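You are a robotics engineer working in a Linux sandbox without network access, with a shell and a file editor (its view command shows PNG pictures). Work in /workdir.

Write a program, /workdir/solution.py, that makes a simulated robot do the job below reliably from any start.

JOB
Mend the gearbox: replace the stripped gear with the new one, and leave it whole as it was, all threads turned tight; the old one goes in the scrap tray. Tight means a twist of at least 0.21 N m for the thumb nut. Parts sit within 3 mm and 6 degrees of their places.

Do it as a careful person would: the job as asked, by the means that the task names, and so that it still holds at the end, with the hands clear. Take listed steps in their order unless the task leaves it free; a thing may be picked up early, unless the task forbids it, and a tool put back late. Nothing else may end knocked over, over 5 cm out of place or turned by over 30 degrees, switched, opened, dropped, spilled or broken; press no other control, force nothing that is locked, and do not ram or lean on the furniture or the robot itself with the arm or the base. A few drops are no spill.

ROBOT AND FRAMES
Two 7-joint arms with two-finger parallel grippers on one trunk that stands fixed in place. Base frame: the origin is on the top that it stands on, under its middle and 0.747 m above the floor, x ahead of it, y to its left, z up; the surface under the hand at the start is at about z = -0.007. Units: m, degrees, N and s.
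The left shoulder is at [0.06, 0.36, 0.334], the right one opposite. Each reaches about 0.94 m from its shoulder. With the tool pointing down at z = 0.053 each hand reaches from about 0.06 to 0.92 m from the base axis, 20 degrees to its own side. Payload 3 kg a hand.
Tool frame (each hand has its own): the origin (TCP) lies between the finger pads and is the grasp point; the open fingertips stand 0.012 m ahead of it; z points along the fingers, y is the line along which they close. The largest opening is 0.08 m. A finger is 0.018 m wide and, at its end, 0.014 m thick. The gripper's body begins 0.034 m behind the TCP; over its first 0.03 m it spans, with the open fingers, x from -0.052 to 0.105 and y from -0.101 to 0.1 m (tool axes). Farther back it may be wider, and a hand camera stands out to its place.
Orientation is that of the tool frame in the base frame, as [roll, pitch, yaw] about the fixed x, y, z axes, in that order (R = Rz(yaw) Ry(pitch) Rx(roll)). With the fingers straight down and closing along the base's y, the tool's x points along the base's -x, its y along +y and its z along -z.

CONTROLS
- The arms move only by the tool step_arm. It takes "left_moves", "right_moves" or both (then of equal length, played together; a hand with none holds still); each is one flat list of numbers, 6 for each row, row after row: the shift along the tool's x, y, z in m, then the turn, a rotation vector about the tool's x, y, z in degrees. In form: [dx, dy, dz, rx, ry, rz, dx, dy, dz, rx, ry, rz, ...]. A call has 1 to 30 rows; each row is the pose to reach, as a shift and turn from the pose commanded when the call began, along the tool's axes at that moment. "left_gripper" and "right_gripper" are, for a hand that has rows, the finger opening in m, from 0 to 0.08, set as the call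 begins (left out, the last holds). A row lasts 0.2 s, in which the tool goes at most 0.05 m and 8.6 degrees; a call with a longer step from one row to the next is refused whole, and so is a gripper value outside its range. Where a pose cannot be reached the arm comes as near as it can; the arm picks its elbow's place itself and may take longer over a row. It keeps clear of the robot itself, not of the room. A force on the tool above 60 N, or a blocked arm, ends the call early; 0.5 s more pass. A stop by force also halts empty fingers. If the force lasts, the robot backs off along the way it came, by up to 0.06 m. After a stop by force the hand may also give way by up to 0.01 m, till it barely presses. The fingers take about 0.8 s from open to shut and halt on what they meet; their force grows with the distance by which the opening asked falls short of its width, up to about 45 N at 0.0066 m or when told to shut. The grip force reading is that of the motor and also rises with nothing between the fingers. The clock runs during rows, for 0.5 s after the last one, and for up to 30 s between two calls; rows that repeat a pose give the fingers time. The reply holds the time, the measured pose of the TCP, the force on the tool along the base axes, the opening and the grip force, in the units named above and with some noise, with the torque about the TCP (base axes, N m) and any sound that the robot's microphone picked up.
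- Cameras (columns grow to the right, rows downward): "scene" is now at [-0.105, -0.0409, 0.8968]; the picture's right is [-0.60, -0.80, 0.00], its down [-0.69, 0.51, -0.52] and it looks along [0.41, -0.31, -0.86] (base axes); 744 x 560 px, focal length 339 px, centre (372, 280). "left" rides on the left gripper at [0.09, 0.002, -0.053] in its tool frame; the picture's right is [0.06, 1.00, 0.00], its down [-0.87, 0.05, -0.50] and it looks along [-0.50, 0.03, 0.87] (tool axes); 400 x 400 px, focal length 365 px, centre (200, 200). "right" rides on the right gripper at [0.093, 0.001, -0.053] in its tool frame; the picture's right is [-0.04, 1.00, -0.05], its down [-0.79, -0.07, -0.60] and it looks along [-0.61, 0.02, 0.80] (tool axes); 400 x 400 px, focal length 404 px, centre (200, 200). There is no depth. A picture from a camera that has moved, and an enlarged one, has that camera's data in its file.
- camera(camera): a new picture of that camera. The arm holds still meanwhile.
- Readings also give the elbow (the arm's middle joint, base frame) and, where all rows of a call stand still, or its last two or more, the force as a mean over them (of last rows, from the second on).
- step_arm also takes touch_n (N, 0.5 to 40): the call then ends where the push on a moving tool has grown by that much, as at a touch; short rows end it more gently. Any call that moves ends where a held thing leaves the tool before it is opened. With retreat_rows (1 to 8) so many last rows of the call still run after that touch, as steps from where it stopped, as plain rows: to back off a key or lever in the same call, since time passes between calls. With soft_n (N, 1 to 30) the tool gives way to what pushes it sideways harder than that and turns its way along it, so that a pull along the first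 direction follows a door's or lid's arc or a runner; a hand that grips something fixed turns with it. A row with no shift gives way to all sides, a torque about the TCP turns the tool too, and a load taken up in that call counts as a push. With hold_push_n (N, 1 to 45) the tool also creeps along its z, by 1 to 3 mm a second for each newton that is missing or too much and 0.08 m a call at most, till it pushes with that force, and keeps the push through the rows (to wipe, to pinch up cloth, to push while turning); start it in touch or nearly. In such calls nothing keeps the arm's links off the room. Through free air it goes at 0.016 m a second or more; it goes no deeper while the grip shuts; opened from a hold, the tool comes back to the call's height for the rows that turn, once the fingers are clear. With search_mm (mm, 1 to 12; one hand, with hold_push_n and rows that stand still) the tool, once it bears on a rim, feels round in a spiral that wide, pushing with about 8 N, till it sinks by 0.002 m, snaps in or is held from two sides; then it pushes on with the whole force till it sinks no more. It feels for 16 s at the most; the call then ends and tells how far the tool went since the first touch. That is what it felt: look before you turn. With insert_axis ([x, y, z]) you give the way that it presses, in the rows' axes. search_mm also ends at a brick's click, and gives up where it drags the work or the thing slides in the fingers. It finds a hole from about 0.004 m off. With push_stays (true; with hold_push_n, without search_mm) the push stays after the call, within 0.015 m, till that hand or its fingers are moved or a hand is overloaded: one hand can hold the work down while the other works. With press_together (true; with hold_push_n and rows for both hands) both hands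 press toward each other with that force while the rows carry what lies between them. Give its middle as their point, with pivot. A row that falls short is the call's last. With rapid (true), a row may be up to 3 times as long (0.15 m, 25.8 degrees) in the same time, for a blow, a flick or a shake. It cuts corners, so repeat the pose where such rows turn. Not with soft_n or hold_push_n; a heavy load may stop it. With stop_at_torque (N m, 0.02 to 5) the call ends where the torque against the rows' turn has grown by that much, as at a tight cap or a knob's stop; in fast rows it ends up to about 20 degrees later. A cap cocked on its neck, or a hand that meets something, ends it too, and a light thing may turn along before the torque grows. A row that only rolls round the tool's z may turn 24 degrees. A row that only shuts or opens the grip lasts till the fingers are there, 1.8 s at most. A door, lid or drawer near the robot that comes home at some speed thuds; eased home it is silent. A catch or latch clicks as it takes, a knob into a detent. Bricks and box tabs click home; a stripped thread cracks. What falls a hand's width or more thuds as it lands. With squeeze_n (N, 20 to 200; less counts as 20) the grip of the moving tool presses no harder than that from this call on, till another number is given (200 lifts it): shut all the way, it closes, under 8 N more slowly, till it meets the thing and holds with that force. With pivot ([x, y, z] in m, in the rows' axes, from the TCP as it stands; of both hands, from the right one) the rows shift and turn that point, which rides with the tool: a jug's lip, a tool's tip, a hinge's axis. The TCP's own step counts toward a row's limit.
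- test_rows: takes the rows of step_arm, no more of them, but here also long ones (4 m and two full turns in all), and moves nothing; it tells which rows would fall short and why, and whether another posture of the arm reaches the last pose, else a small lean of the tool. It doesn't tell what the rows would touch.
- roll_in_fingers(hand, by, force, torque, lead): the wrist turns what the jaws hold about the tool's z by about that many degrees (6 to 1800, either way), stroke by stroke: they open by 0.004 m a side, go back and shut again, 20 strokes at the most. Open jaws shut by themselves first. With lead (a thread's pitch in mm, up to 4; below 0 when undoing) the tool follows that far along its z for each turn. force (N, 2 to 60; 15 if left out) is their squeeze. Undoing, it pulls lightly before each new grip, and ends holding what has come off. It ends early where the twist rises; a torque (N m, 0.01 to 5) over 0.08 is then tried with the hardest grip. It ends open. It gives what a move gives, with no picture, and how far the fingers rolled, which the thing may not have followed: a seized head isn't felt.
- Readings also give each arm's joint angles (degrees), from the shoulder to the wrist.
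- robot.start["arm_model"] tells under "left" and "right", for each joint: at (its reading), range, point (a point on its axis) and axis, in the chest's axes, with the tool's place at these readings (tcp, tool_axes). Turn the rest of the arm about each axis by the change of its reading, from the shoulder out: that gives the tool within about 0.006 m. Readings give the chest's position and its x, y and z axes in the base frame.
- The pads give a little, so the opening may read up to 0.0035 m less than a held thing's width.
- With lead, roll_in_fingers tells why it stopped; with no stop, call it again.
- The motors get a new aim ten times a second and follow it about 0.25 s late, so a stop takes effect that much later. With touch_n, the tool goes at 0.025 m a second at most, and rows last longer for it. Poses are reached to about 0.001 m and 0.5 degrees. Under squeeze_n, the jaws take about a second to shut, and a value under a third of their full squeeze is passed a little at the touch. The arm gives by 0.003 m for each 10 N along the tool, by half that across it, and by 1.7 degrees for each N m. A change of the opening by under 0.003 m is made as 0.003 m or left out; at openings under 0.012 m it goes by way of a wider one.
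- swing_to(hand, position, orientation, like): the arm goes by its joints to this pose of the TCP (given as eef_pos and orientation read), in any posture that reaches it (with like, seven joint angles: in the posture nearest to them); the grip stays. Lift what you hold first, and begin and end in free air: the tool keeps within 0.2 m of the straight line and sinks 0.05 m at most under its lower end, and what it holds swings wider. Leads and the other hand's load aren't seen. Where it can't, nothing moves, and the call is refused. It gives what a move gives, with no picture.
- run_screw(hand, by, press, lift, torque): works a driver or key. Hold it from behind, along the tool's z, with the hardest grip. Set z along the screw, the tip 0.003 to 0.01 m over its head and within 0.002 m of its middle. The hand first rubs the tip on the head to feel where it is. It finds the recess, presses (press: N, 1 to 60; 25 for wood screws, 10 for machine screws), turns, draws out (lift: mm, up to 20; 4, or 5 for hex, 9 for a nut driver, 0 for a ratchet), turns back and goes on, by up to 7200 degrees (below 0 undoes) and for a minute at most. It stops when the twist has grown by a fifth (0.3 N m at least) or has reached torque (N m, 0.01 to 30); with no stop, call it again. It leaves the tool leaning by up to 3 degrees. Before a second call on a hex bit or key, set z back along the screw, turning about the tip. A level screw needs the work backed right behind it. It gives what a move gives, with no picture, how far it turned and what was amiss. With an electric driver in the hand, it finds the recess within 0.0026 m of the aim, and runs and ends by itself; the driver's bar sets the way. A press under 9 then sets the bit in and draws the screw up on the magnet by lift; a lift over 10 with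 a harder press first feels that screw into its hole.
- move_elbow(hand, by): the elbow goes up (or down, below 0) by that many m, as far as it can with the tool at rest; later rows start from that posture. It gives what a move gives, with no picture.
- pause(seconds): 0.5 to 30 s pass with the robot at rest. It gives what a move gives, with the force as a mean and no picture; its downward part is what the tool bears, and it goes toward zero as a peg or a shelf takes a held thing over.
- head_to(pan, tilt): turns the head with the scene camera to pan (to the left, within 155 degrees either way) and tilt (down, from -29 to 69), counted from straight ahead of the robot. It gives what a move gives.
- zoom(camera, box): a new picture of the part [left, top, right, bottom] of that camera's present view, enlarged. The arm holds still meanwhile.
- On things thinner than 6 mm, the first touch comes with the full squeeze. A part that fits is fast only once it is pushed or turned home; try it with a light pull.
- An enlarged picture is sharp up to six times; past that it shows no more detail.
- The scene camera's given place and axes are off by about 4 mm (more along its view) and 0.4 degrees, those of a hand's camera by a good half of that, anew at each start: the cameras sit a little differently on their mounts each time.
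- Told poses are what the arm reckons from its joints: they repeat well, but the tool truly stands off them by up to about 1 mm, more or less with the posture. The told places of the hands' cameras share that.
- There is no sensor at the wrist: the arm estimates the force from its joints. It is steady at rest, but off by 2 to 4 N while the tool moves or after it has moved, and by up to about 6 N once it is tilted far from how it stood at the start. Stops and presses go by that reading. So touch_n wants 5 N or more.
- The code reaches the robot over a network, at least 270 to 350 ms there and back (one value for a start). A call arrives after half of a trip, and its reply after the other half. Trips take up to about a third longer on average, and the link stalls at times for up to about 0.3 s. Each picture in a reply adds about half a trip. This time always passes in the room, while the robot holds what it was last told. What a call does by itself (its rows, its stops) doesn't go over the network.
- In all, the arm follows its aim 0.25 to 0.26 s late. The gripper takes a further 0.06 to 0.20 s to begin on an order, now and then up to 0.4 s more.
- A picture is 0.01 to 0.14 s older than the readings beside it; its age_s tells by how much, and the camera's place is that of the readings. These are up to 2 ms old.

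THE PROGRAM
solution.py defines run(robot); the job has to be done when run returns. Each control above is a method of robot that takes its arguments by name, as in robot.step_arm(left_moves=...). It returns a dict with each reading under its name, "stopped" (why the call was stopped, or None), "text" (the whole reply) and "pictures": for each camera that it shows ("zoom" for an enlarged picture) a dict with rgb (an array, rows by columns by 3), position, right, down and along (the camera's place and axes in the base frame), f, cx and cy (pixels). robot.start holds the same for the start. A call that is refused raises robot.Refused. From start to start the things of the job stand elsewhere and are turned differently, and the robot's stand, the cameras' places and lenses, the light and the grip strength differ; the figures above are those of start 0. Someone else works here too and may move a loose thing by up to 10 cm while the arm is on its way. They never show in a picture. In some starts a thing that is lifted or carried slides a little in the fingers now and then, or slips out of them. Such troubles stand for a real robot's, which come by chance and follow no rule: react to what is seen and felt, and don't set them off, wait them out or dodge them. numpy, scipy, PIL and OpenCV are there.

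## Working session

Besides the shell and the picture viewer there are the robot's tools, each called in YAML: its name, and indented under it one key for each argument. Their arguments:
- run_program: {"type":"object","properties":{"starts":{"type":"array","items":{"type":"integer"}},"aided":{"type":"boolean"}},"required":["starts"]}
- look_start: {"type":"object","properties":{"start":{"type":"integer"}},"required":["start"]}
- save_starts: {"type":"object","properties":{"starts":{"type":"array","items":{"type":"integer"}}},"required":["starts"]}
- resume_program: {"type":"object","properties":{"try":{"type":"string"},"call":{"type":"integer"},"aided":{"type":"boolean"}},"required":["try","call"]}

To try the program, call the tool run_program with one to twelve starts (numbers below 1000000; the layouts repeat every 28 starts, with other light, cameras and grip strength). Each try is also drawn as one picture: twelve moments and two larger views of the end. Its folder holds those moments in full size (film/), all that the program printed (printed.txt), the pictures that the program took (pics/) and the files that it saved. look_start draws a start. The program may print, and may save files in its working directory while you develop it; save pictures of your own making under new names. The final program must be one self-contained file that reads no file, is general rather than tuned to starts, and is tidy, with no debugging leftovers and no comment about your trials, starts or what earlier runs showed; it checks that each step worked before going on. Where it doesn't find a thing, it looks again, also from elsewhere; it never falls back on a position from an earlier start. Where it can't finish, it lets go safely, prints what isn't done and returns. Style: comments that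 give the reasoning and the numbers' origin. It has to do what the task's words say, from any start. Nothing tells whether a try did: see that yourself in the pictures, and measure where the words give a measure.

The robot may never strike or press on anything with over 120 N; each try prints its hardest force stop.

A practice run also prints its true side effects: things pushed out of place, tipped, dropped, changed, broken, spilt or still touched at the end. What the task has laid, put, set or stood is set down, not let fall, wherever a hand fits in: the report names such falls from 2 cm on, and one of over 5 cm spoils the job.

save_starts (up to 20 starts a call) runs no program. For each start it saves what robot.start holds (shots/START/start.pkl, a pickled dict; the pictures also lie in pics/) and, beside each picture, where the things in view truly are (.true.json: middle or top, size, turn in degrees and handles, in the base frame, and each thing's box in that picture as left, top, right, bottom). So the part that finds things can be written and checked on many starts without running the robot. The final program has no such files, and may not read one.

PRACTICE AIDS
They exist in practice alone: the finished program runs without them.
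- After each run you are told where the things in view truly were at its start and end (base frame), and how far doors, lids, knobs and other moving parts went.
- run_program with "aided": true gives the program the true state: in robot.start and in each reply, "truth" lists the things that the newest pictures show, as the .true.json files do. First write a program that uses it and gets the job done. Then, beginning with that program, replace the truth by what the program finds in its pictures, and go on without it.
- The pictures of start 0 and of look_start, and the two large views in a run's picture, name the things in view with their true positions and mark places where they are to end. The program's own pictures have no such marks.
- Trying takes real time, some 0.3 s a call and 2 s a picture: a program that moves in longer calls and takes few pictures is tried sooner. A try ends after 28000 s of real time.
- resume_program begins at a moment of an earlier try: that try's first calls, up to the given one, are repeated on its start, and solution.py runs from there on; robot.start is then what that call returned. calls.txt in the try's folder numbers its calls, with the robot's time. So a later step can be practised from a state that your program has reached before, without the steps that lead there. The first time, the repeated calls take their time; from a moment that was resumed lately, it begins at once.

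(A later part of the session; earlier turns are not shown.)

```bash
cd /workdir && cat src/hand.py
```

```text
# ---------------------------------------------------------------- finding and handling things

def hand_points(opening):
    """Points on the hand, in the tool frame: fingers, body, camera and the wrist above."""
    fingers = [[x, side * (opening / 2 + y), z] for side in (-1, 1) for x in (-0.009, 0.009)
               for y, z in ((0, 0.012), (0.014, 0.012), (0.018, -0.008), (0.028, -0.025))]
    body = [[x, y, -0.034] for x in np.linspace(-0.052, 0.035, 7) for y in np.linspace(-0.101, 0.101, 15)]
    camera = [[x, y, z] for x, z in ((0.05, -0.034), (0.07, -0.034), (0.09, -0.034), (0.105, -0.034), (0.125, -0.07))
              for y in (-0.025, 0, 0.025)]
    return np.r_[fingers, body, camera, level(oblong(0.04, 0.101), -0.09), level(circle(0.08), -0.13)]


OPEN_HAND = hand_points(0.05)
FOOTPRINT = Shape(0.01).mark(oblong(0.095, 0.047), 0).edges[:, 0]


class Thing:
    """A thing of the job: its drawing, its outline and height, and the turn after which
    it looks the same."""

    def __init__(self, name, shape, outline, height, period):
        self.name, self.shape, self.height, self.period = name, shape, height, period
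        self.corners = np.r_[level(outline, 0), level(outline, height)]
        self.radius = length(outline).max()
        self.pose = None

    def hull(self, pose=None):
        return (pose or self.pose).to_base(self.corners)


class Part(Thing):
    """A part of the gearbox, with its seat (x, z) there. The jaws take it where it is
    `width` across, with the fingertips `foot` above its underside."""

    def __init__(self, *looks, seat, width, foot, fitted=True):
        super().__init__(*looks)
        self.seat, self.width, self.foot, self.fitted = seat, width, foot, fitted
        self.slack = 0.0  # how far a nut is up its thread


Hold = namedtuple("Hold", "p R")  # a held part's place and axes in the tool frame


class Handler:
    """Knows where things are, and moves one hand among them."""

    TILTS = (0, 10, -10, 15, 20, -20, 25, 30, 35, 40, 45, 50, 55, 60)
    SURE = 0.36  # a drawing's likeness on its thing is 0.45 or more, on anything else about 0.2

    def __init__(self, robot):
        self.robot = robot
        readings = dict(robot.start)
        self.arms = [Arm(robot, side, readings) for side in ("right", "left")]
        self.table = Table()
        self.box = Thing("gearbox", WHOLE, oblong(0.095, 0.045), HOUSING_TOP, 360)
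        self.tray = Thing("tray", TRAY, oblong(0.055, 0.055), TRAY_RIM, 90)
        self.nuts = [Part("thumb nut", NUT, circle(0.015, 0, 12), 0.016, 30,
                          seat=(x, NUT_SEAT), width=0.029, foot=0.0045) for x in (-STUD_X, STUD_X)]
        self.bridge = Part("bridge", BRIDGE, oblong(0.09, 0.013), 0.012, 360,
                           seat=(0, BRIDGE_SEAT), width=0.026, foot=0.002)
        self.old_gear, self.new_gear = [
            Part(name, GEAR, circle(0.0275, 0, 12), 0.022, TOOTH, seat=(SHAFT_X, GEAR_SEAT), width=0.02,
                 foot=0.011, fitted=fitted) for name, fitted in (("stripped gear", True), ("new gear", False))]
        self.parts = [*self.nuts, self.bridge, self.old_gear, self.new_gear]
        self.held = self.held_width = self.hold = self.hold_seen = None
        self.unreached = []

    # ---- room to move

    def loose_things(self):
        things = [self.box, self.tray] + [part for part in self.parts if not part.fitted and part is not self.held]
        return [thing for thing in things if thing.pose]

    def heights(self, *ignored):
        """A map of the height that the hand has to stay above."""
        heights = self.table.heights(self.arms)
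        for arm in self.arms:
            if arm is not self.arm:
                heights[length(self.table.cells - arm.shoulder[:2]) < 0.16] = 0.4  # its shoulder
        for thing in self.loose_things():
            if thing not in ignored:
                hulls = [thing.hull()]
                if thing is self.box:
                    hulls += [thing.pose.to_base(level(oblong(0.091, 0.015), 0.098)),
                              thing.pose.to_base(level(oblong(0.05, 0.027), 0.055))]
                for hull in hulls:
                    under = self.table.patch(hull, 0.001)
                    heights[under] = np.maximum(heights[under], hull[:, 2].max())
        return heights

    def moving_points(self, opening=None):
        points = hand_points(opening or self.arm.opening)
        if self.held:
            load = self.held.pose.size * np.r_[self.held.corners, self.held.shape.edges[::4, 0]]
            points = np.r_[points, load @ self.hold.R.T + self.hold.p]
        return points

    def overlap(self, heights, points, p, R):
        """By how much the hand would have to rise to be clear."""
        points = np.r_[points @ R.T + p, self.arm.wrist(p, R) + 0.075 * BALL]
        return np.max(heights[self.table.index(points)] - points[:, 2])

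    def allows(self, heights, points, p, heading, tilt, gap=0.0):
        R = tool_axes(heading, tilt)
        return (self.arm.reaches(p, R) and self.overlap(heights, points, p, R) <= -gap
                and not any(length(p - q) < 0.05 and np.trace(R.T @ Q) > 2.95 for q, Q in self.unreached))

    def headings(self, p):
        return [self.arm.heading_for(p, roll) for roll in sorted(range(-180, 180, 15), key=abs)]

    def go(self, p, heading, tilt, grip=None):
        """Takes the hand to a stance, 2 cm over whatever is in the way. A load is thus
        carried low, and gently."""
        arm, heights = self.arm, self.heights()
        points = self.moving_points(max(grip or 0, arm.opening))
        start = arm.stance()
        poses = arm.arc(start, (p, heading, tilt))
        if length((p - start[0])[:2]) > 0.01 or abs(wrap(heading - start[1])) + abs(tilt - start[2]) > 10:
            needed = [q[2] + self.overlap(heights, points, q, R) + 0.02 for q, R in poses]
            floors = [min(start[0][2], p[2]) if self.held else q[2] for q, _ in poses]
            levels = np.maximum(ndimage.maximum_filter1d(needed, 3), floors)
            poses = [(at(q, z), R) for (q, R), z in zip(poses, levels)] + poses[-1:]
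        try:
            arm.follow(poses, grip, 0.026 if self.held else 0.045)
        except Trouble:
            self.check_grip()
            self.unreached.append(poses[-1])
            raise
        self.check_grip()
        arm.right_elbow()

    def rise(self, by):
        self.arm.line(self.arm.aim_p + by * UP, step=0.015)
        self.arm.resync()

    # ---- looking

    def picture(self, of_load=False):
        arm = self.arm
        reply = self.robot.camera(camera=arm.side)
        arm.readings.update(reply)
        view = View(reply["pictures"][arm.side], arm.R, arm.mount)
        cover_fingers(view, arm)
        if self.held and not of_load:
            view.cover(self.held.hull(self.held_pose(self.hold)))
        return view

    def viewpoint(self, point, distance, heading, tilt):
        return point - tool_axes(heading, tilt) @ (self.arm.eye + distance * self.arm.gaze), heading, tilt

    def look_at(self, point, distance, headings=None, tilts=(0, 20, 35, 50)):
        """A picture of the point from the first stance that the arm can take, or None."""
        heights, points = self.heights(), self.moving_points(0.08)
        for scale, tilt, heading in product((1, 1.3), tilts, headings or self.headings(point)):
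            stance = self.viewpoint(point, scale * distance, heading, tilt)
            if self.allows(heights, points, *stance, gap=0.015):
                self.go(*stance, grip=None if self.held else 0.08)
                return self.picture()
        return None

    def ways_to_lie(self, thing):
        """Poses that a thing may be in after a fall or a move, the likeliest first."""
        flat = thing.pose._replace(z=self.table.z, pitch=0.0, roll=0.0)
        yaws = np.arange(0, thing.period - 1, {NUT: 15, GEAR: TOOTH / 4}.get(thing.shape, 3))
        yield turned(flat, yaws)
        if thing in self.parts:
            for z in (flat.z, flat.z + HOUSING_TOP * self.box.pose.size):
                if z > flat.z:
                    yield turned(flat._replace(z=z), yaws)
                yield turned(flat._replace(z=z + thing.height * flat.size, roll=180), yaws)
                if thing is not self.bridge:
                    yield turned(flat._replace(z=z + 0.96 * thing.radius * flat.size, roll=90), range(0, 360, 12))

    def seek(self, thing, view, centre, reach):
        """The likeliest pose of a thing in this view, with its likeness."""
        self.table.cover_leaflets(view)
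        step = max(1.8 / view.zoom(centre), thing.radius / 25)
        spots = grid(centre, reach, step)
        spots = spots[self.table.top[self.table.index(spots)]]
        for other in self.parts:
            if other is not thing and other is not self.held and other.shape is thing.shape:
                view.cover(other.hull(self.seat(other) if other.fitted else other.pose))
        on_box = self.table.patch(self.box.hull())[self.table.index(spots)] & (thing is not self.box)
        best = (0.0, thing.pose)
        for poses in self.ways_to_lie(thing):
            high = poses[0].z > self.table.z + 0.03
            guesses = [pose for _, pose in search(thing.shape, poses, spots[on_box == high], step, view, 4)]
            doubt = doubts(0.004, 8, z=0.005, pitch=12, roll=12) if high else doubts(0.004, 8)
            score, pose = best_fit(thing.shape, guesses, [view], doubt, max(step, 0.002))
            if score > best[0] + 0.03:
                best = score, pose
        return best

    def refine(self, thing, view):
        """Puts a thing's pose right if the view shows it close to where it is thought to be."""
        pose, step = thing.pose, max(0.001, thing.radius / 30)
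        yaws = {NUT: (0, 10, 20), GEAR: np.arange(4) * TOOTH / 4}.get(thing.shape, (-6, -3, 0, 3, 6))
        guesses = [pose] + [guess for _, guess in search(
            thing.shape, turned(pose, yaws), grid(pose.xy, 0.015, step), step, view, 2)]
        score, pose = best_fit(thing.shape, guesses, [view], doubts(0.004, 8), max(step, 0.002))
        if score > self.SURE:
            thing.pose = pose
        return score > self.SURE

    def find(self, thing):
        """Looks closely where a thing was; failing that, ever farther around."""
        near = 0.13 + 1.1 * thing.radius
        last = thing.pose
        centre = at(last.xy, self.table.z)
        view = self.look_at(last.on(0, thing.height).p, near)
        if view and self.refine(thing, view):
            return
        around = [centre + at(distance * unit(angle), 0) for distance, count in ((0, 1), (0.13, 5), (0.3, 9))
                  for angle in np.arange(count) * 360 / count]
        for point in around:
            view = self.table.top[self.table.index(point)] and self.look_at(point, 0.3, tilts=(25, 35, 50, 0))
            score, pose = self.seek(thing, view, point, 0.22) if view else (0, None)
            if score > 0.8 * self.SURE:
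                thing.pose = pose
                if self.confirm(thing, view, near):
                    return
                thing.pose = last
        raise Trouble(f"the {thing.name} is nowhere to be seen")

    def confirm(self, thing, first, distance):
        """Checks a find from a second place; two views also tell its height and lean."""
        second = self.look_at(thing.pose.on(0, thing.height).p, distance)
        if second is None:
            return False
        guesses = [thing.pose, self.seek(thing, second, thing.pose.p, 0.03)[1]]
        doubt = doubts(0.004, 8, z=0.004, pitch=8, roll=8) if thing in self.parts else doubts(0.004, 8)
        score, pose = best_fit(thing.shape, guesses, [first, second], doubt, 0.003)
        if pose.lean < 6:
            z = self.table.z if abs(pose.z - self.table.z) < 0.002 else pose.z
            pose = fit(thing.shape, pose._replace(z=z, pitch=0.0, roll=0.0), [second], doubts(0.002, 5), 0.002)
        thing.pose = pose
        return score > self.SURE

    # ---- holding

    def seat(self, part):
        return self.box.pose.on(*part.seat)

    def grip_point(self, part, pose, tilt):
        """The TCP's place, such that the fingertips' lowest corner is at the part's `foot`."""
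        tips = np.abs(unit(tilt)) @ [0.012, 0.009]
        if pose.lean < 45:
            return pose.on(0, part.foot).p + tips * UP
        middle = pose.on(0, 0.008 if part.shape is NUT else 0.0045).p
        return at(middle, max(middle[2] - 0.006, self.table.z + 0.002) + tips)

    def grip_width(self, part):
        by_rim = part.shape is GEAR and part.pose.lean >= 45
        return part.pose.size * (2 * part.radius if by_rim else part.width)

    def grasp(self, part, tilts=TILTS):
        """The least tilted stance that takes a loose part with room for the hand, or None."""
        pose = part.pose
        heights, points = self.heights(part), hand_points(self.grip_width(part) + 0.012)
        headings = self.headings(pose.p)
        if part is self.bridge:
            headings = sorted((pose.yaw, pose.yaw + 180), key=lambda heading: abs(wrap(heading - headings[0])))
        elif pose.lean > 160:
            tilts = sorted(tilts)  # to have most of a quarter turn left for setting it right
        elif pose.lean > 12:
            headings = [bearing(pose.R[:, 2]), bearing(-pose.R[:, 2])]
        for tilt, heading in product(tilts, headings):
            stance = self.grip_point(part, pose, tilt), heading, tilt
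            if self.allows(heights, points, *stance):
                return stance
        return None

    def reach_down(self, p):
        """The last few centimetres, stopping if the fingers land on something."""
        if self.arm.line(p, step=0.005, touch_n=9):
            high = self.arm.p[2] - p[2]
            self.rise(0.002)
            if high > 0.003:
                raise Trouble("the fingers met something on the way down")

    def close_on(self, part):
        self.arm.jaws(0)
        if abs(self.arm.opening - self.grip_width(part)) > 0.005:
            raise Trouble(f"the jaws did not close on the {part.name}")

    def hold_of(self, pose):
        return Hold(self.arm.R.T @ (pose.p - self.arm.p), self.arm.R.T @ pose.R)

    def held_pose(self, hold):
        return self.held.pose.moved(self.arm.p + self.arm.R @ hold.p).with_axes(self.arm.R @ hold.R)

    def take_hold(self, part):
        """Notes how a part sits in the shut jaws, which have centred it between them."""
        p, R = self.hold_of(part.pose)
        self.held, self.hold, self.held_width = part, Hold(p * [1, 0, 1], R), self.arm.opening
        self.hold_seen = self.see_hold(self.hold, self.picture(of_load=True))

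    def see_hold(self, hold, view):
        slides = [Hold(turn("y", pitch) @ hold.p + [x, 0, z], turn("y", pitch) @ hold.R @ turn("z", yaw))
                  for x, z in [(0, 0), *circle(0.004, 0, 4)] for pitch in (0, -10, 10)
                  for yaw in ((0,) if self.held is self.bridge else (0, self.held.period / 2))]
        score, pose = best_fit(self.held.shape, [self.held_pose(slide) for slide in slides], [view],
                               doubts(0.003, 5, z=0.003, pitch=6, roll=6), 0.0025)
        return self.hold_of(pose) if score > 0.8 * self.SURE else None

    def follow_slide(self, view):
        """Sees whether the part has slid in the fingers. Only the change from the last
        look counts, so that the errors of so flat a view drop out."""
        before = self.hold_seen or self.hold
        now = self.see_hold(before, view)
        if now and (length(now.p - before.p) > 0.0007 or np.trace(now.R.T @ before.R) < 2.998):
            self.hold = Hold(self.hold.p + now.p - before.p, now.R @ before.R.T @ self.hold.R)
            self.hold_seen = now

    def check_grip(self):
        if self.held and (self.arm.opening < self.held_width - 0.006
                          or "left the tool" in (self.arm.readings["stopped"] or "")):
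            part, self.held = self.held, None
            part.pose = part.pose.moved(at(self.arm.p, self.table.z), pitch=0.0, roll=0.0)
            raise Trouble(f"the {part.name} slipped out of the fingers")

    def level_tilt(self):
        """The hand's tilt at which the held part is level."""
        tilt = bearing([-self.hold.R[2, 2], self.hold.R[0, 2]])
        return 0.0 if abs(tilt) < 1.5 else wrap(tilt - 60) + 60

    def stance_for(self, p, heading, tilt):
        """The stance that has the held part at p."""
        return p - tool_axes(heading, tilt) @ self.hold.p, heading, tilt

    def pick(self, part, tilts=TILTS):
        """Takes up a loose part, with a last look from just above it."""
        for _ in range(3):
            self.find(part)
            stance = self.grasp(part, tilts) or self.grasp(part)
            if stance is None:
                raise Trouble(f"there is no room to take the {part.name}")
            p, heading, tilt = stance
            self.go(p + 0.045 * UP, heading, tilt, grip=self.grip_width(part) + 0.012)
            if self.refine(part, self.picture()):
                p = self.grip_point(part, part.pose, tilt)
                self.arm.line(p + 0.025 * UP, step=0.01)
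                self.reach_down(p)
                self.close_on(part)
                self.take_hold(part)
                self.rise(0.02)
                return self.check_grip()
        raise Trouble(f"the {part.name} does not stay where it is seen")

    def set_down(self, p, heading, tilt, drop=0.0):
        """Lowers the held part till it bears, and lets go. False if it bore too early."""
        self.go(p + 0.02 * UP, heading, tilt)
        self.arm.line(p - (0.0 if drop else 0.005) * UP, step=0.003, touch_n=6)
        if self.arm.p[2] > p[2] + 0.009:
            self.rise(0.02)
            self.check_grip()
            return False
        self.let_go()
        return True

    def let_go(self):
        part, pose = self.held, self.held_pose(self.hold)
        self.arm.jaws(self.held_width + 0.012)
        part.pose, self.held = pose._replace(z=self.table.z, pitch=0.0, roll=0.0), None
        self.rise(0.04)

    def park(self):
        """Sets the held part on the nearest bare spot where an upright hand can take it again."""
        part, arm, table = self.held, self.arm, self.table
        self.follow_slide(self.picture(of_load=True))
        tilt = np.clip(self.level_tilt(), -25, 68)
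        for _ in range(3):
            heights, points = self.heights(), hand_points(self.held_width + 0.03)
            room = ndimage.distance_transform_edt(table.top & (heights <= table.z)) * table.CELL
            spots = table.cells[::3, ::3][room[::3, ::3] > 0.04]
            cost = length(spots - arm.p[:2]) + 5 * np.maximum(0.085 - room[table.index(spots)], 0)
            for spot in spots[np.argsort(cost)]:
                stance = 0.33 < arm.radius(spot) < 0.68 and self.parking_stance(spot, tilt, heights, points, room)
                if stance:
                    break
            else:
                break
            if self.set_down(*stance):
                return
            table.bare &= length(table.cells - spot) > part.radius
        raise Trouble(f"there is no room to lay the {part.name} down")

    def parking_stance(self, spot, tilt, heights, points, room):
        load = self.moving_points()[len(points):]
        for heading in sorted(self.headings(spot), key=lambda heading: abs(wrap(heading - self.arm.stance()[1]))):
            R = tool_axes(heading, tilt)
            p = at(spot, self.table.z - (load @ R[2]).min())
            # Steeply tilted, the hand's back is down before the part is.
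            drop = max(self.table.z + 0.001 - p[2] - (points @ R[2]).min(), 0) if abs(tilt) > 20 else 0.0
            if (room[self.table.index(load @ R.T + p)].min() > 0.025
                    and abs(self.arm.roll_for(p, heading) - self.arm.mid_roll) < 110
                    and self.allows(heights, points, p + (drop + 0.003) * UP, heading, tilt)
                    and self.allows(heights, points, at(p, self.table.z + 0.014), heading, 0)):
                return p + drop * UP, heading, tilt, drop
        return None

    def pick_upright(self, part):
        """Ends with the part level in an upright hand. One that had to be taken askew, or
        lies on its edge or its back, goes by way of a free spot."""
        for _ in range(6):
            if self.held is not part:
                self.pick(part)
            if abs(self.level_tilt()) < 8 and part.pose.lean < 6:
                return
            self.park()
        raise Trouble(f"the {part.name} can't be set upright")
```

```bash
cd /workdir && cat src/job.py
```

```text
# ---------------------------------------------------------------- the job

class Mender(Handler):

    LEAD = 0.0006  # of the studs' thread, in half a turn
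    THREAD_END = NUT_SEAT + 0.009  # where a loose nut's underside rests on the stud's point

    def __init__(self, robot):
        super().__init__(robot)
        self.home = None

    # ---- getting to know the place

    def scene_view(self, **box):
        reply = self.robot.zoom(camera="scene", **box) if box else self.robot.camera(camera="scene")
        view = View(reply["pictures"]["zoom" if box else "scene"])
        for arm in self.arms:
            cover_arm(view, arm)
        return view

    def survey_views(self, found):
        """Views of the table: the head's first, then the hands' of what the shoulders hide,
        and of the rest of their reach for as long as a thing is missing."""
        wide = self.scene_view()
        self.table.find_top(wide)
        self.table.find_leaflets(wide)
        self.table.cover_leaflets(wide)
        self.table.note(wide)
        size = np.array(wide.open.shape[::-1])
        half = size * 3 // 16  # enlarged so far, a gear's teeth show
        for y in (-0.53, 0, 0.53):
            middle = np.clip(wide.pixels(np.array([0.33, y, 0])).astype(int), half, size - half)
            yield self.scene_view(box=np.r_[middle - half, middle + half].tolist())
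        for radius, azimuths in ((0.33, (-60, -15, 30)), (0.56, (-45, -10, 25, 60)), (0.24, (-85, -40, 10, 70))):
            for self.arm in self.arms:
                for azimuth in azimuths:
                    point = self.arm.place(azimuth * self.arm.inward, radius, self.table.z)
                    beside = radius == 0.33 and self.box.pose and length(point - self.box.pose.p) < 0.4
                    if self.table.top[self.table.index(point)] and (beside or len(found) < 3):
                        view = self.look_at(point, 0.48, tilts=(30,))
                        if view:
                            yield view
                if self.arm.p[2] < 0.55:
                    self.arm.tuck(15 * self.arm.inward)

    def survey(self):
        for arm in sorted(self.arms, key=lambda arm: -arm.p[1] * arm.inward):
            arm.tuck(15 * arm.inward)
        self.robot.head_to(pan=0, tilt=62)
        self.table, found = Table(), {}
        things = {thing.name: thing for thing in (self.box, self.new_gear, self.tray)}
        for view in self.survey_views(found):
            self.table.cover_leaflets(view)
            self.table.note(view)
            for name, (score, pose) in spot_things(self.table, view).items():
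                if score > found.get(name, 0.42):
                    found[name], things[name].pose = score, pose
        for name, thing in things.items():
            if name not in found:
                raise Trouble(f"the {name} is nowhere to be seen")
            self.table.bare |= self.table.patch(thing.hull(), 0.025)
        self.choose_arm()

    def choose_arm(self):
        """One arm does all; the other stands aside."""
        costs = []
        for self.arm in self.arms:
            goal = self.box.pose if self.workable(self.box.pose, self.heights(self.box)) else self.work_place()
            cost = length(goal.xy - self.box.pose.xy) if goal else 2.0
            for stance in (self.grasp(self.new_gear), self.tray_stance(self.TILTS)):
                cost += 0.002 * abs(stance[2]) + max(self.arm.radius(stance[0]) - 0.6, 0) * 3 if stance else 3.0
            costs.append(cost)
        self.arm, idle = [self.arms[i] for i in np.argsort(costs)]
        if idle.radius(self.box.pose.p) < 0.55:
            idle.tuck(-20 * idle.inward)

    def redraw_box(self):
        """The gearbox as it now is. Nuts and gear, whose turn is unsure, only hide edges."""
        self.box.shape = Shape().add(HOUSING)
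        for part in self.parts:
            if part.fitted:
                self.box.shape.add(part.shape, *part.seat, drawn=part is self.bridge)

    def measure_box(self):
        """Looks at the whole gearbox from all sides. As the hand turns, an error in its
        camera's mount turns with it while the gearbox stays, which tells the two apart."""
        box, arm = self.box, self.arm
        self.find(box)
        point = box.pose.on(0, 0.06).p
        views = []
        for roll, tilts in ((-120, (0, 20)), (-60, (35, 45)), (-30, (0, 20)), (0, (45, 55)),
                            (60, (35, 45)), (60, (0, 20)), (150, (0,))):
            view = self.look_at(point, 0.23, [arm.heading_for(point, roll * arm.sense)], tilts)
            views += [view] if view else []
        if not views:
            raise Trouble("the hand can't get a look at the gearbox")
        doubt = doubts(0.005, 3, z=0.005, size=0.03)
        _, pose = best_fit(WHOLE, turned(box.pose, (0, 180)), views, doubt, 0.006)
        self.redraw_box()
        pose = fit(box.shape, pose, views, doubt, 0.004, arm.mount)
        score, pose = best_fit(box.shape, turned(pose, (0, 180)), views, doubt, 0.002)
        if score < self.SURE:
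            arm.mount[:] = 0
            raise Trouble("the views of the gearbox don't agree")
        box.pose, self.table.z = pose, pose.z
        for thing in (self.tray, self.new_gear):
            thing.pose = thing.pose._replace(z=pose.z)
        self.new_gear.pose = self.new_gear.pose._replace(size=pose.size)
        for nut in self.nuts:
            guesses = [guess for z in (0, 0.002) for guess in turned(self.seat(nut).on(0, z), (0, 10, 20))]
            nut.pose = best_fit(NUT, guesses, views, dict(z=0.002, yaw=10), 0.002)[1]
            nut.slack = max(nut.pose.z - self.seat(nut).z, 0)
        for view in views:
            self.table.cover_leaflets(view)
            self.table.note(view)

    # ---- walking the gearbox to where the hand can turn its nuts, and back

    def along_box(self, part, box, heights):
        """The stance that takes the bridge or the gear at its seat, or None."""
        p = self.grip_point(part, box.on(*part.seat), 0)
        askew = (0,) if part is self.bridge else (0, 20, -20, 40, -40)  # the fingers pass the step gear
        for heading in sorted((box.yaw + end + angle for end in (0, 180) for angle in askew),
                              key=lambda heading: abs(self.arm.roll_for(p, heading) - self.arm.mid_roll)):
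            if self.allows(heights, OPEN_HAND, p, heading, 0):
                return p, heading, 0
        return None

    def workable(self, box, heights, margin=0.0):
        for nut in self.nuts:
            p = self.grip_point(nut, box.on(*nut.seat), 0)
            rolls = self.arm.mid_roll + np.linspace(-115, 115, 11)
            if not (0.321 + margin < self.arm.radius(p) < 0.7 - margin and all(
                    self.allows(heights, OPEN_HAND, p, self.arm.heading_for(p, roll), 0) for roll in rolls)):
                return False
        return all(self.along_box(part, box, heights) for part in (self.bridge, self.old_gear))

    def lead(self, box, nut, goal, heights, room):
        """Plans to lead one end of the gearbox, by its nut, straight to where that end is
        at the goal. The other end trails, and the hand turns along, so that the nut isn't
        twisted. Gives the gearbox's last pose and the hand's stances, or None."""
        half = np.sign(nut.seat[0]) * 0.095
        front, back, target = box.on(half, 0).xy, box.on(-half, 0).xy, goal.on(half, 0).xy
        poses = []
        for front in np.linspace(front, target, int(length(target - front) / 0.008) + 2):
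            way = (front - back) / length(front - back) * abs(half) * box.size
            back = front - 2 * way
            poses.append(box.moved(front - way, yaw=bearing(way / half)))
        gaps = [room[self.table.index(pose.to_base(FOOTPRINT))].min() for pose in poses + [goal]]
        if min(gaps) < min(0.015, gaps[0] - 0.005, gaps[-1] - 0.005):
            return None
        for tilt, heading in product(self.TILTS, self.headings(front)):
            def stance(pose):
                p = self.grip_point(nut, pose.on(*nut.seat), tilt) + nut.slack * UP
                return p, heading + pose.yaw - poses[-1].yaw, tilt
            if all(self.allows(heights, OPEN_HAND, *stance(pose)) for pose in poses[-1:] + poses[::4]):
                return poses[-1], [stance(pose) for pose in poses]
        return None

    def ends_in_turn(self, box, goal):
        """The nuts in the order to try them: pulling is steadier than pushing."""
        def merit(nut):
            way = goal.on(*nut.seat).xy - box.on(*nut.seat).xy
            return length(way) + 0.5 * np.sign(nut.seat[0]) * way @ unit(box.yaw)
        return sorted(self.nuts, key=merit, reverse=True)

    def next_lead(self, box, goal, heights, room):
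        """The first of at most two leads that bring the gearbox to the goal, or None."""
        nuts = self.ends_in_turn(box, goal)
        for nut, other in (nuts, nuts[::-1]):
            plan = self.lead(box, nut, goal, heights, room)
            if plan and (self.off_by(plan[0], goal) < 0.008 or self.lead(plan[0], other, goal, heights, room)):
                return nut, plan[1]
        return None

    def off_by(self, box, goal):
        return max(length(box.on(*nut.seat).xy - goal.on(*nut.seat).xy) for nut in self.nuts)

    def floor_plan(self):
        """The heights without the gearbox, and each cell's distance from the nearest thing."""
        heights = self.heights(self.box)
        free = self.table.top & (heights <= self.table.z)
        return heights, (ndimage.distance_transform_edt(free) - ndimage.distance_transform_edt(~free)) * self.table.CELL

    def work_place(self):
        """The nearest pose of the gearbox that can be worked on, reached and left again."""
        box = self.box.pose
        heights, room = self.floor_plan()
        wider = ndimage.maximum_filter(heights, 5)  # a walk ends up to 1 cm off
        goals = [(length(spot - box.xy) + 0.001 * abs(angle), box.moved(spot, yaw=box.yaw + angle))
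                 for spot in grid(box.xy, 0.33, 0.015) for angle in range(-60, 61, 10)
                 if 0.32 < self.arm.radius(spot) < 0.68 and room[self.table.index(spot)] > 0.055]
        for _, goal in sorted(goals):
            if (room[self.table.index(goal.to_base(FOOTPRINT))].min() > 0.02 and self.workable(goal, wider, 0.012)
                    and self.leaves_room(goal) and self.next_lead(box, goal, heights, room)
                    and self.next_lead(goal, self.home or box, heights, room)):
                return goal
        return None

    def leaves_room(self, goal):
        """Whether the hand still gets at the new gear and the tray with the gearbox there."""
        now, self.box.pose = self.box.pose, goal
        free = self.grasp(self.new_gear) and self.tray_stance(self.TILTS)
        self.box.pose = now
        return free

    def walk(self, goal, there):
        """The gearbox weighs nearly what a hand may carry, so it is walked like a cupboard:
        one end at a time, just clear of the table."""
        arm = self.arm
        for _ in range(6):
            plan = not there() and self.next_lead(self.box.pose, goal, *self.floor_plan())
            if not plan:
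                return
            nut, stances = plan
            p, heading, tilt = stances[0]
            self.go(p + 0.035 * UP, heading, tilt, grip=0.05)
            self.reach_down(p)
            self.close_on(nut)
            lift = 0.006 * UP  # of which the arm's give takes 4 mm
            arm.line(p + lift, step=0.002)
            arm.play([(q + lift, tool_axes(heading, tilt)) for q, heading, tilt in stances])
            arm.line(at(arm.aim_p, p[2]), step=0.002)
            arm.jaws(0.05)
            yaw = self.box.pose.yaw + wrap(arm.stance()[1] - heading)
            self.box.pose = self.box.pose.moved(arm.p[:2], yaw=yaw).on(-nut.seat[0], 0)
            self.rise(0.04)
            self.find(self.box)

    def make_room(self):
        def there():
            return self.workable(self.box.pose, self.heights(self.box))

        self.measure_box()
        if not there():
            goal = self.work_place()
            if goal:
                self.home = self.home or self.box.pose
                self.walk(goal, there)
                self.measure_box()
            if not there():
                raise Trouble("the hand has no room to turn the nuts")

    def put_back(self):
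        if self.home:
            self.find(self.box)
            self.walk(self.home, lambda: self.off_by(self.box.pose, self.home) < 0.002)
            if self.off_by(self.box.pose, self.home) > 0.02:
                raise Trouble("the way back is not free")

    # ---- nuts

    def over_nut(self, nut, roll):
        """Brings the open jaws round a nut on its stud."""
        self.find(self.box)
        nut.pose = self.seat(nut).on(0, nut.slack)
        p = self.grip_point(nut, nut.pose, 0)
        self.go(p + 0.03 * UP, self.arm.heading_for(p, roll), 0, grip=self.grip_width(nut) + 0.012)
        self.reach_down(p)

    def roll_to(self, roll):
        """The turn, in whole eighths, that brings the hand nearest to this roll."""
        p, heading, _ = self.arm.stance()
        return 45 * round((roll - self.arm.roll_for(p, heading)) / 45)

    def find_flats(self, nut):
        """To the pads the nut's rim has eight flats, 2 mm narrower than its corners and good
        for twice the twist. Three widths, 15 degrees apart, tell where they are."""
        arm, wide = self.arm, self.grip_width(nut) + 0.01
        widths = []
        for angle in (-15, 15, 15):
            arm.spin(angle, grip=wide)
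            self.close_on(nut)
            widths.append(arm.opening)
        corner = bearing(widths @ unit(np.array([-120, 0, 120]))) / 8
        arm.spin(wrap(corner + 22.5, 45) - 15, grip=wide)

    def comes_up(self):
        """A light pull: the arm gives by 3 mm at 10 N, so a nut on its thread stays behind."""
        arm = self.arm
        start = arm.p[2]
        arm.line(at(arm.aim_p, start + 0.003), step=0.002)
        return arm.p[2] > start + 0.0018

    def unscrew(self, nut):
        arm, wide = self.arm, self.grip_width(nut) + 0.01
        self.over_nut(nut, arm.mid_roll - 90)
        self.find_flats(nut)
        seated = self.grip_point(nut, self.seat(nut), 0)[2]
        end = (self.THREAD_END - NUT_SEAT) * nut.pose.size
        # The gearbox stands loose: it is pressed down, by 3 mm of the arm's give, while the nut is broken free.
        arm.spin(45, step=6, grip=0, z=seated + nut.slack - 0.003)
        for _ in range(24):
            nut.slack = min(nut.slack + self.LEAD, end)
            arm.spin(self.roll_to(arm.mid_roll + 90), grip=0, z=seated + nut.slack)
            if abs(arm.opening - self.grip_width(nut)) > 0.005:
                raise Trouble("the jaws lost the thumb nut")
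            if nut.slack > 0.4 * end and self.comes_up():
                nut.pose = nut.pose.moved(arm.p + (self.seat(nut).z - seated) * UP)
                return
            arm.spin(self.roll_to(arm.mid_roll - 90), grip=wide, z=seated + nut.slack)
        raise Trouble("the thumb nut does not come off")

    def start_nut(self, nut):
        """Sets a nut on its stud and turns it till the thread has it; only then may the jaws open."""
        arm = self.arm
        self.pick_upright(nut)
        p = self.seat(nut).p
        self.offer(nut, self.THREAD_END, STUD_TOP, arm.heading_for(p, arm.mid_roll + 110))
        for attempt in range(4):
            arm.line(at(arm.aim_p, arm.p[2] - self.height_over(self.THREAD_END) - 0.005), step=0.002, touch_n=6)
            if attempt or self.height_over(self.THREAD_END) > 0.0015:
                self.feel_for_hole()
            arm.spin(-220, step=12, z=arm.p[2] - 0.002)
            self.check_grip()
            slack = self.height_over(NUT_SEAT)
            if not self.comes_up():
                nut.fitted, nut.slack, self.held = True, slack, None
                arm.jaws(self.grip_width(nut) + 0.012)
                self.rise(0.03)
                return self.redraw_box()
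            arm.spin(220)
        raise Trouble("the thumb nut does not catch its thread")

    def twist(self, nut, z):
        """Turns a nut on by a few degrees and tells the twist that it took. The torque reading
        drifts, so it counts against the reading after letting go."""
        arm = self.arm
        arm.spin(0, z=z)
        arm.spin(-4, step=2, grip=0, z=z - 0.0035)
        strained = arm.reading("ft_torque")[2]
        arm.jaws(self.grip_width(nut) + 0.01)
        return strained - arm.reading("ft_torque")[2]

    def tighten(self, nut):
        arm, wide = self.arm, self.grip_width(nut) + 0.01
        self.over_nut(nut, arm.mid_roll + 90)
        seated = self.grip_point(nut, self.seat(nut), 0)[2]
        while nut.slack > 0.003:
            nut.slack -= self.LEAD
            stopped = arm.spin(-180, grip=0, z=seated + nut.slack, stop_at_torque=0.45)
            arm.spin(self.roll_to(arm.mid_roll + 90), grip=wide, z=seated + nut.slack)
            if stopped:
                break
        self.find_flats(nut)
        # The rest goes slowly, pressing the gearbox down so that it doesn't turn along.
        for stroke in range(20):
            nut.slack = max(nut.slack - self.LEAD, 0)
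            z = seated + nut.slack
            stopped = arm.spin(self.roll_to(arm.mid_roll - 80), step=6, grip=0, z=z - 0.0035, stop_at_torque=0.3)
            if stopped or stroke > 8:
                arm.jaws(wide)
                twists = [self.twist(nut, z)]
                # 0.21 N m are asked for, and a reading may be 0.15 too high.
                while 0.15 < twists[-1] and len(twists) < 7:
                    twists.append(self.twist(nut, z))
                    if min(twists[-2:]) > 0.36:
                        nut.slack = 0.0
                        return self.rise(0.04)
                arm.spin(self.roll_to(arm.mid_roll + 90), z=z)
                self.find_flats(nut)
            else:
                arm.spin(self.roll_to(arm.mid_roll + 90), grip=wide, z=z)
        raise Trouble("the thumb nut does not get tight")

    def put_nut_on(self, nut):
        if not nut.fitted:
            self.start_nut(nut)
        self.tighten(nut)
        if not self.sits(nut):
            raise Trouble("the thumb nut is not down on the bridge")

    # ---- parts off and on

    def lift_off(self, part):
        """Takes a part off the gearbox, straight up over the studs."""
        arm = self.arm
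        if part in self.nuts:
            self.unscrew(part)
        else:
            self.find(self.box)
            part.pose = self.seat(part)
            stance = self.along_box(part, self.box.pose, self.heights(self.box))
            if stance is None:
                raise Trouble(f"there is no room to take the {part.name}")
            p, heading, tilt = stance
            self.go(p + 0.03 * UP, heading, tilt, grip=self.grip_width(part) + 0.012)
            self.reach_down(p)
            self.close_on(part)
        self.take_hold(part)
        clear = arm.aim_p + (0.006 - self.height_over(STUD_TOP)) * UP
        for _ in range(4):
            if not arm.line(clear, step=0.004, touch_n=10) or arm.opening < self.held_width - 0.006:
                part.fitted = False
                self.redraw_box()
                return self.check_grip()
            self.wiggle(2)
        raise Trouble(f"the {part.name} is stuck")

    def lay_aside(self, part):
        if part.fitted:
            self.lift_off(part)
        elif self.held is not part:
            self.pick(part)
        self.park()

    def tray_stance(self, tilts):
        """The stance that stands a gear in the tray: in the middle, or up to 12 mm from it."""
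        heights, points = self.heights(self.old_gear), hand_points(0.034)
        floor = self.tray.pose.on(0, TRAY_FLOOR)._replace(size=self.box.pose.size)
        heights[self.table.patch(self.tray.pose.to_base(level(oblong(0.043, 0.043), 0)))] = floor.z
        for tilt, shift, heading in product(tilts, [np.zeros(2), *circle(0.012, 0, 8)], self.headings(floor.p)):
            stance = self.grip_point(self.old_gear, floor.moved(floor.xy + shift), tilt), heading, tilt
            if self.allows(heights, points, *stance):
                return stance
        return None

    def scrap(self):
        gear = self.old_gear
        if gear.fitted:
            self.lift_off(gear)
        for _ in range(5):
            self.find(self.tray)
            stance = self.held and self.tray_stance([self.level_tilt()])
            if stance:
                p, heading, tilt = stance
                floor = at(p, self.tray.pose.on(0, TRAY_FLOOR).z)
                self.follow_slide(self.picture(of_load=True))
                if self.set_down(*self.stance_for(floor, heading, tilt)):
                    gear.pose = gear.pose._replace(z=floor[2])
                    self.find(self.tray)
                    self.find(gear)
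                    inside = self.tray.pose.R.T @ (gear.pose.p - self.tray.pose.p)
                    if abs(inside).max() < 0.028 and gear.pose.lean < 15:
                        return
                continue
            # A tray close to the shoulder takes a tilted hand, and so a new grip on the gear.
            if self.held:
                self.park()
            stance = self.tray_stance(self.TILTS)
            if stance is None:
                raise Trouble("the hand can't get at the tray")
            self.pick(gear, [tilt for tilt in self.TILTS if self.tray_stance([tilt - 2]) and self.tray_stance([tilt + 2])]
                      or [stance[2]])
        raise Trouble("the stripped gear does not get into the tray")

    def height_over(self, z):
        """How far the held part's underside is above this height of the gearbox's drawing."""
        return self.held_pose(self.hold).z - self.box.pose.on(0, z).z

    def offer(self, part, seat, entry, heading):
        """Holds a part just above what it goes on, lined up by a last look at both."""
        def stance(z):
            tilt, turn_by = self.level_tilt(), 0.0
            if part not in self.nuts:
                yaw = bearing(tool_axes(heading, tilt) @ self.hold.R[:, 0])
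                turn_by = wrap(self.box.pose.yaw - yaw, part.period)
            return self.stance_for(self.box.pose.on(part.seat[0], z).p, heading + turn_by, tilt)

        for _ in range(3):
            self.go(*stance(STUD_TOP + 0.025))
            view = self.picture(of_load=True)
            self.follow_slide(view)
            view.cover(part.hull(self.held_pose(self.hold)))
            seen = fit(self.box.shape, self.box.pose, [view], doubts(0.002, 1))
            if likeness(self.box.shape, seen, [view]) > 0.7 * self.SURE and self.off_by(seen, self.box.pose) < 0.002:
                break
            self.find(self.box)
        if abs(self.level_tilt()) > 12:
            raise Trouble(f"the {part.name} has tipped in the fingers")
        self.go(*stance(entry + 0.004))

    def feel_for_hole(self):
        self.arm.play([(self.arm.aim_p, self.arm.aim_R)] * 2, hold_push_n=8, search_mm=3)

    def wiggle(self, angle, sink=0.0):
        p, R = self.arm.aim_p - sink * UP, self.arm.aim_R
        self.arm.play([(p, R @ turn("z", angle * share / 3)) for share in (1, 2, 3, 2, 1, 0, -1, -2, -3, -2, -1, 0)])

    def put_on(self, part, entry):
        """Slides the new gear or the bridge down to its seat."""
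        arm, seat = self.arm, part.seat[1]
        if part.fitted:
            self.lift_off(part)
        self.pick_upright(part)
        stance = self.along_box(part, self.box.pose, self.heights(self.box))
        if stance is None:
            raise Trouble(f"there is no room to fit the {part.name}")
        self.offer(part, seat, entry, stance[1])
        for attempt in range(5):
            arm.line(at(arm.aim_p, arm.p[2] - self.height_over(seat) - 0.004), step=0.002, touch_n=6 + attempt)
            self.check_grip()
            gap = self.height_over(seat)
            if gap < 0.002:
                break
            if part is self.new_gear and gap < 0.014:
                self.wiggle(TOOTH * 0.6, sink=0.002)  # tooth on tooth
            elif attempt % 2:
                self.wiggle(1.5, sink=0.002)
            else:
                self.feel_for_hole()
        else:
            raise Trouble(f"the {part.name} does not go down to its seat")
        self.let_go()
        part.fitted = True
        self.redraw_box()
        if not self.sits(part):
            raise Trouble(f"the {part.name} is not seen on its seat")

    def sits(self, part):
        """Checks from two sides that a part is down on its seat."""
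        self.find(self.box)
        point = self.seat(part).on(0, part.height).p
        views = [self.picture(), self.look_at(point, 0.2, tilts=(40, 30, 50))]
        views = [view for view in views if view]
        seat = self.seat(part)
        yaws = (0,) if part is self.bridge else np.arange(3) * part.period / 3
        guesses = [guess for z in (0, 0.004, 0.009) for guess in turned(seat.on(0, z), yaws)]
        score, part.pose = best_fit(part.shape, guesses, views, doubts(0.002, 5, z=0.003), 0.003)
        return score > self.SURE and length(part.pose.p - seat.p) < 0.0028

    # ---- the whole

    def get_clear(self):
        """After any trouble: the hand lets go, or lays down what it carries, and rises."""
        arm = self.arm
        if self.held and not self.held.fitted:
            if self.table.patch(self.box.hull())[self.table.index(arm.p)]:
                arm.line(arm.aim_p + max(0.01 - self.height_over(STUD_TOP), 0) * UP, step=0.004, touch_n=15)
            self.check_grip()
            self.park()
        elif arm.p[2] < 0.3:
            self.held = None
            arm.jaws(max(arm.opening + 0.01, 0.03))
            self.rise(0.04)

    def mend(self):
        first, second = self.nuts
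        steps = [("finding the things", self.survey),
                 ("making room to work", self.make_room),
                 ("taking the first nut off", partial(self.lay_aside, first)),
                 ("taking the second nut off", partial(self.lay_aside, second)),
                 ("taking the bridge off", partial(self.lay_aside, self.bridge)),
                 ("putting the stripped gear in the tray", self.scrap),
                 ("fitting the new gear", partial(self.put_on, self.new_gear, SHAFT_TOP)),
                 ("fitting the bridge", partial(self.put_on, self.bridge, STUD_TOP)),
                 ("tightening the first nut", partial(self.put_nut_on, first)),
                 ("tightening the second nut", partial(self.put_nut_on, second)),
                 ("putting the gearbox back in its place", self.put_back)]
        troubles = (Trouble, self.robot.Refused)
        failures = 0
        while steps and failures < 5:
            try:
                steps[0][1]()
                steps, failures = steps[1:], 0
            except troubles as trouble:
                print(f"Trouble in {steps[0][0]}: {trouble}")
                failures += 1
                with suppress(*troubles):
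                    self.get_clear()
        with suppress(*troubles):
            self.arm.tuck(15 * self.arm.inward)
        print("Not done: " + "; ".join(name for name, _ in steps) if steps else "The gearbox is mended.")


def run(robot):
    Mender(robot).mend()
```

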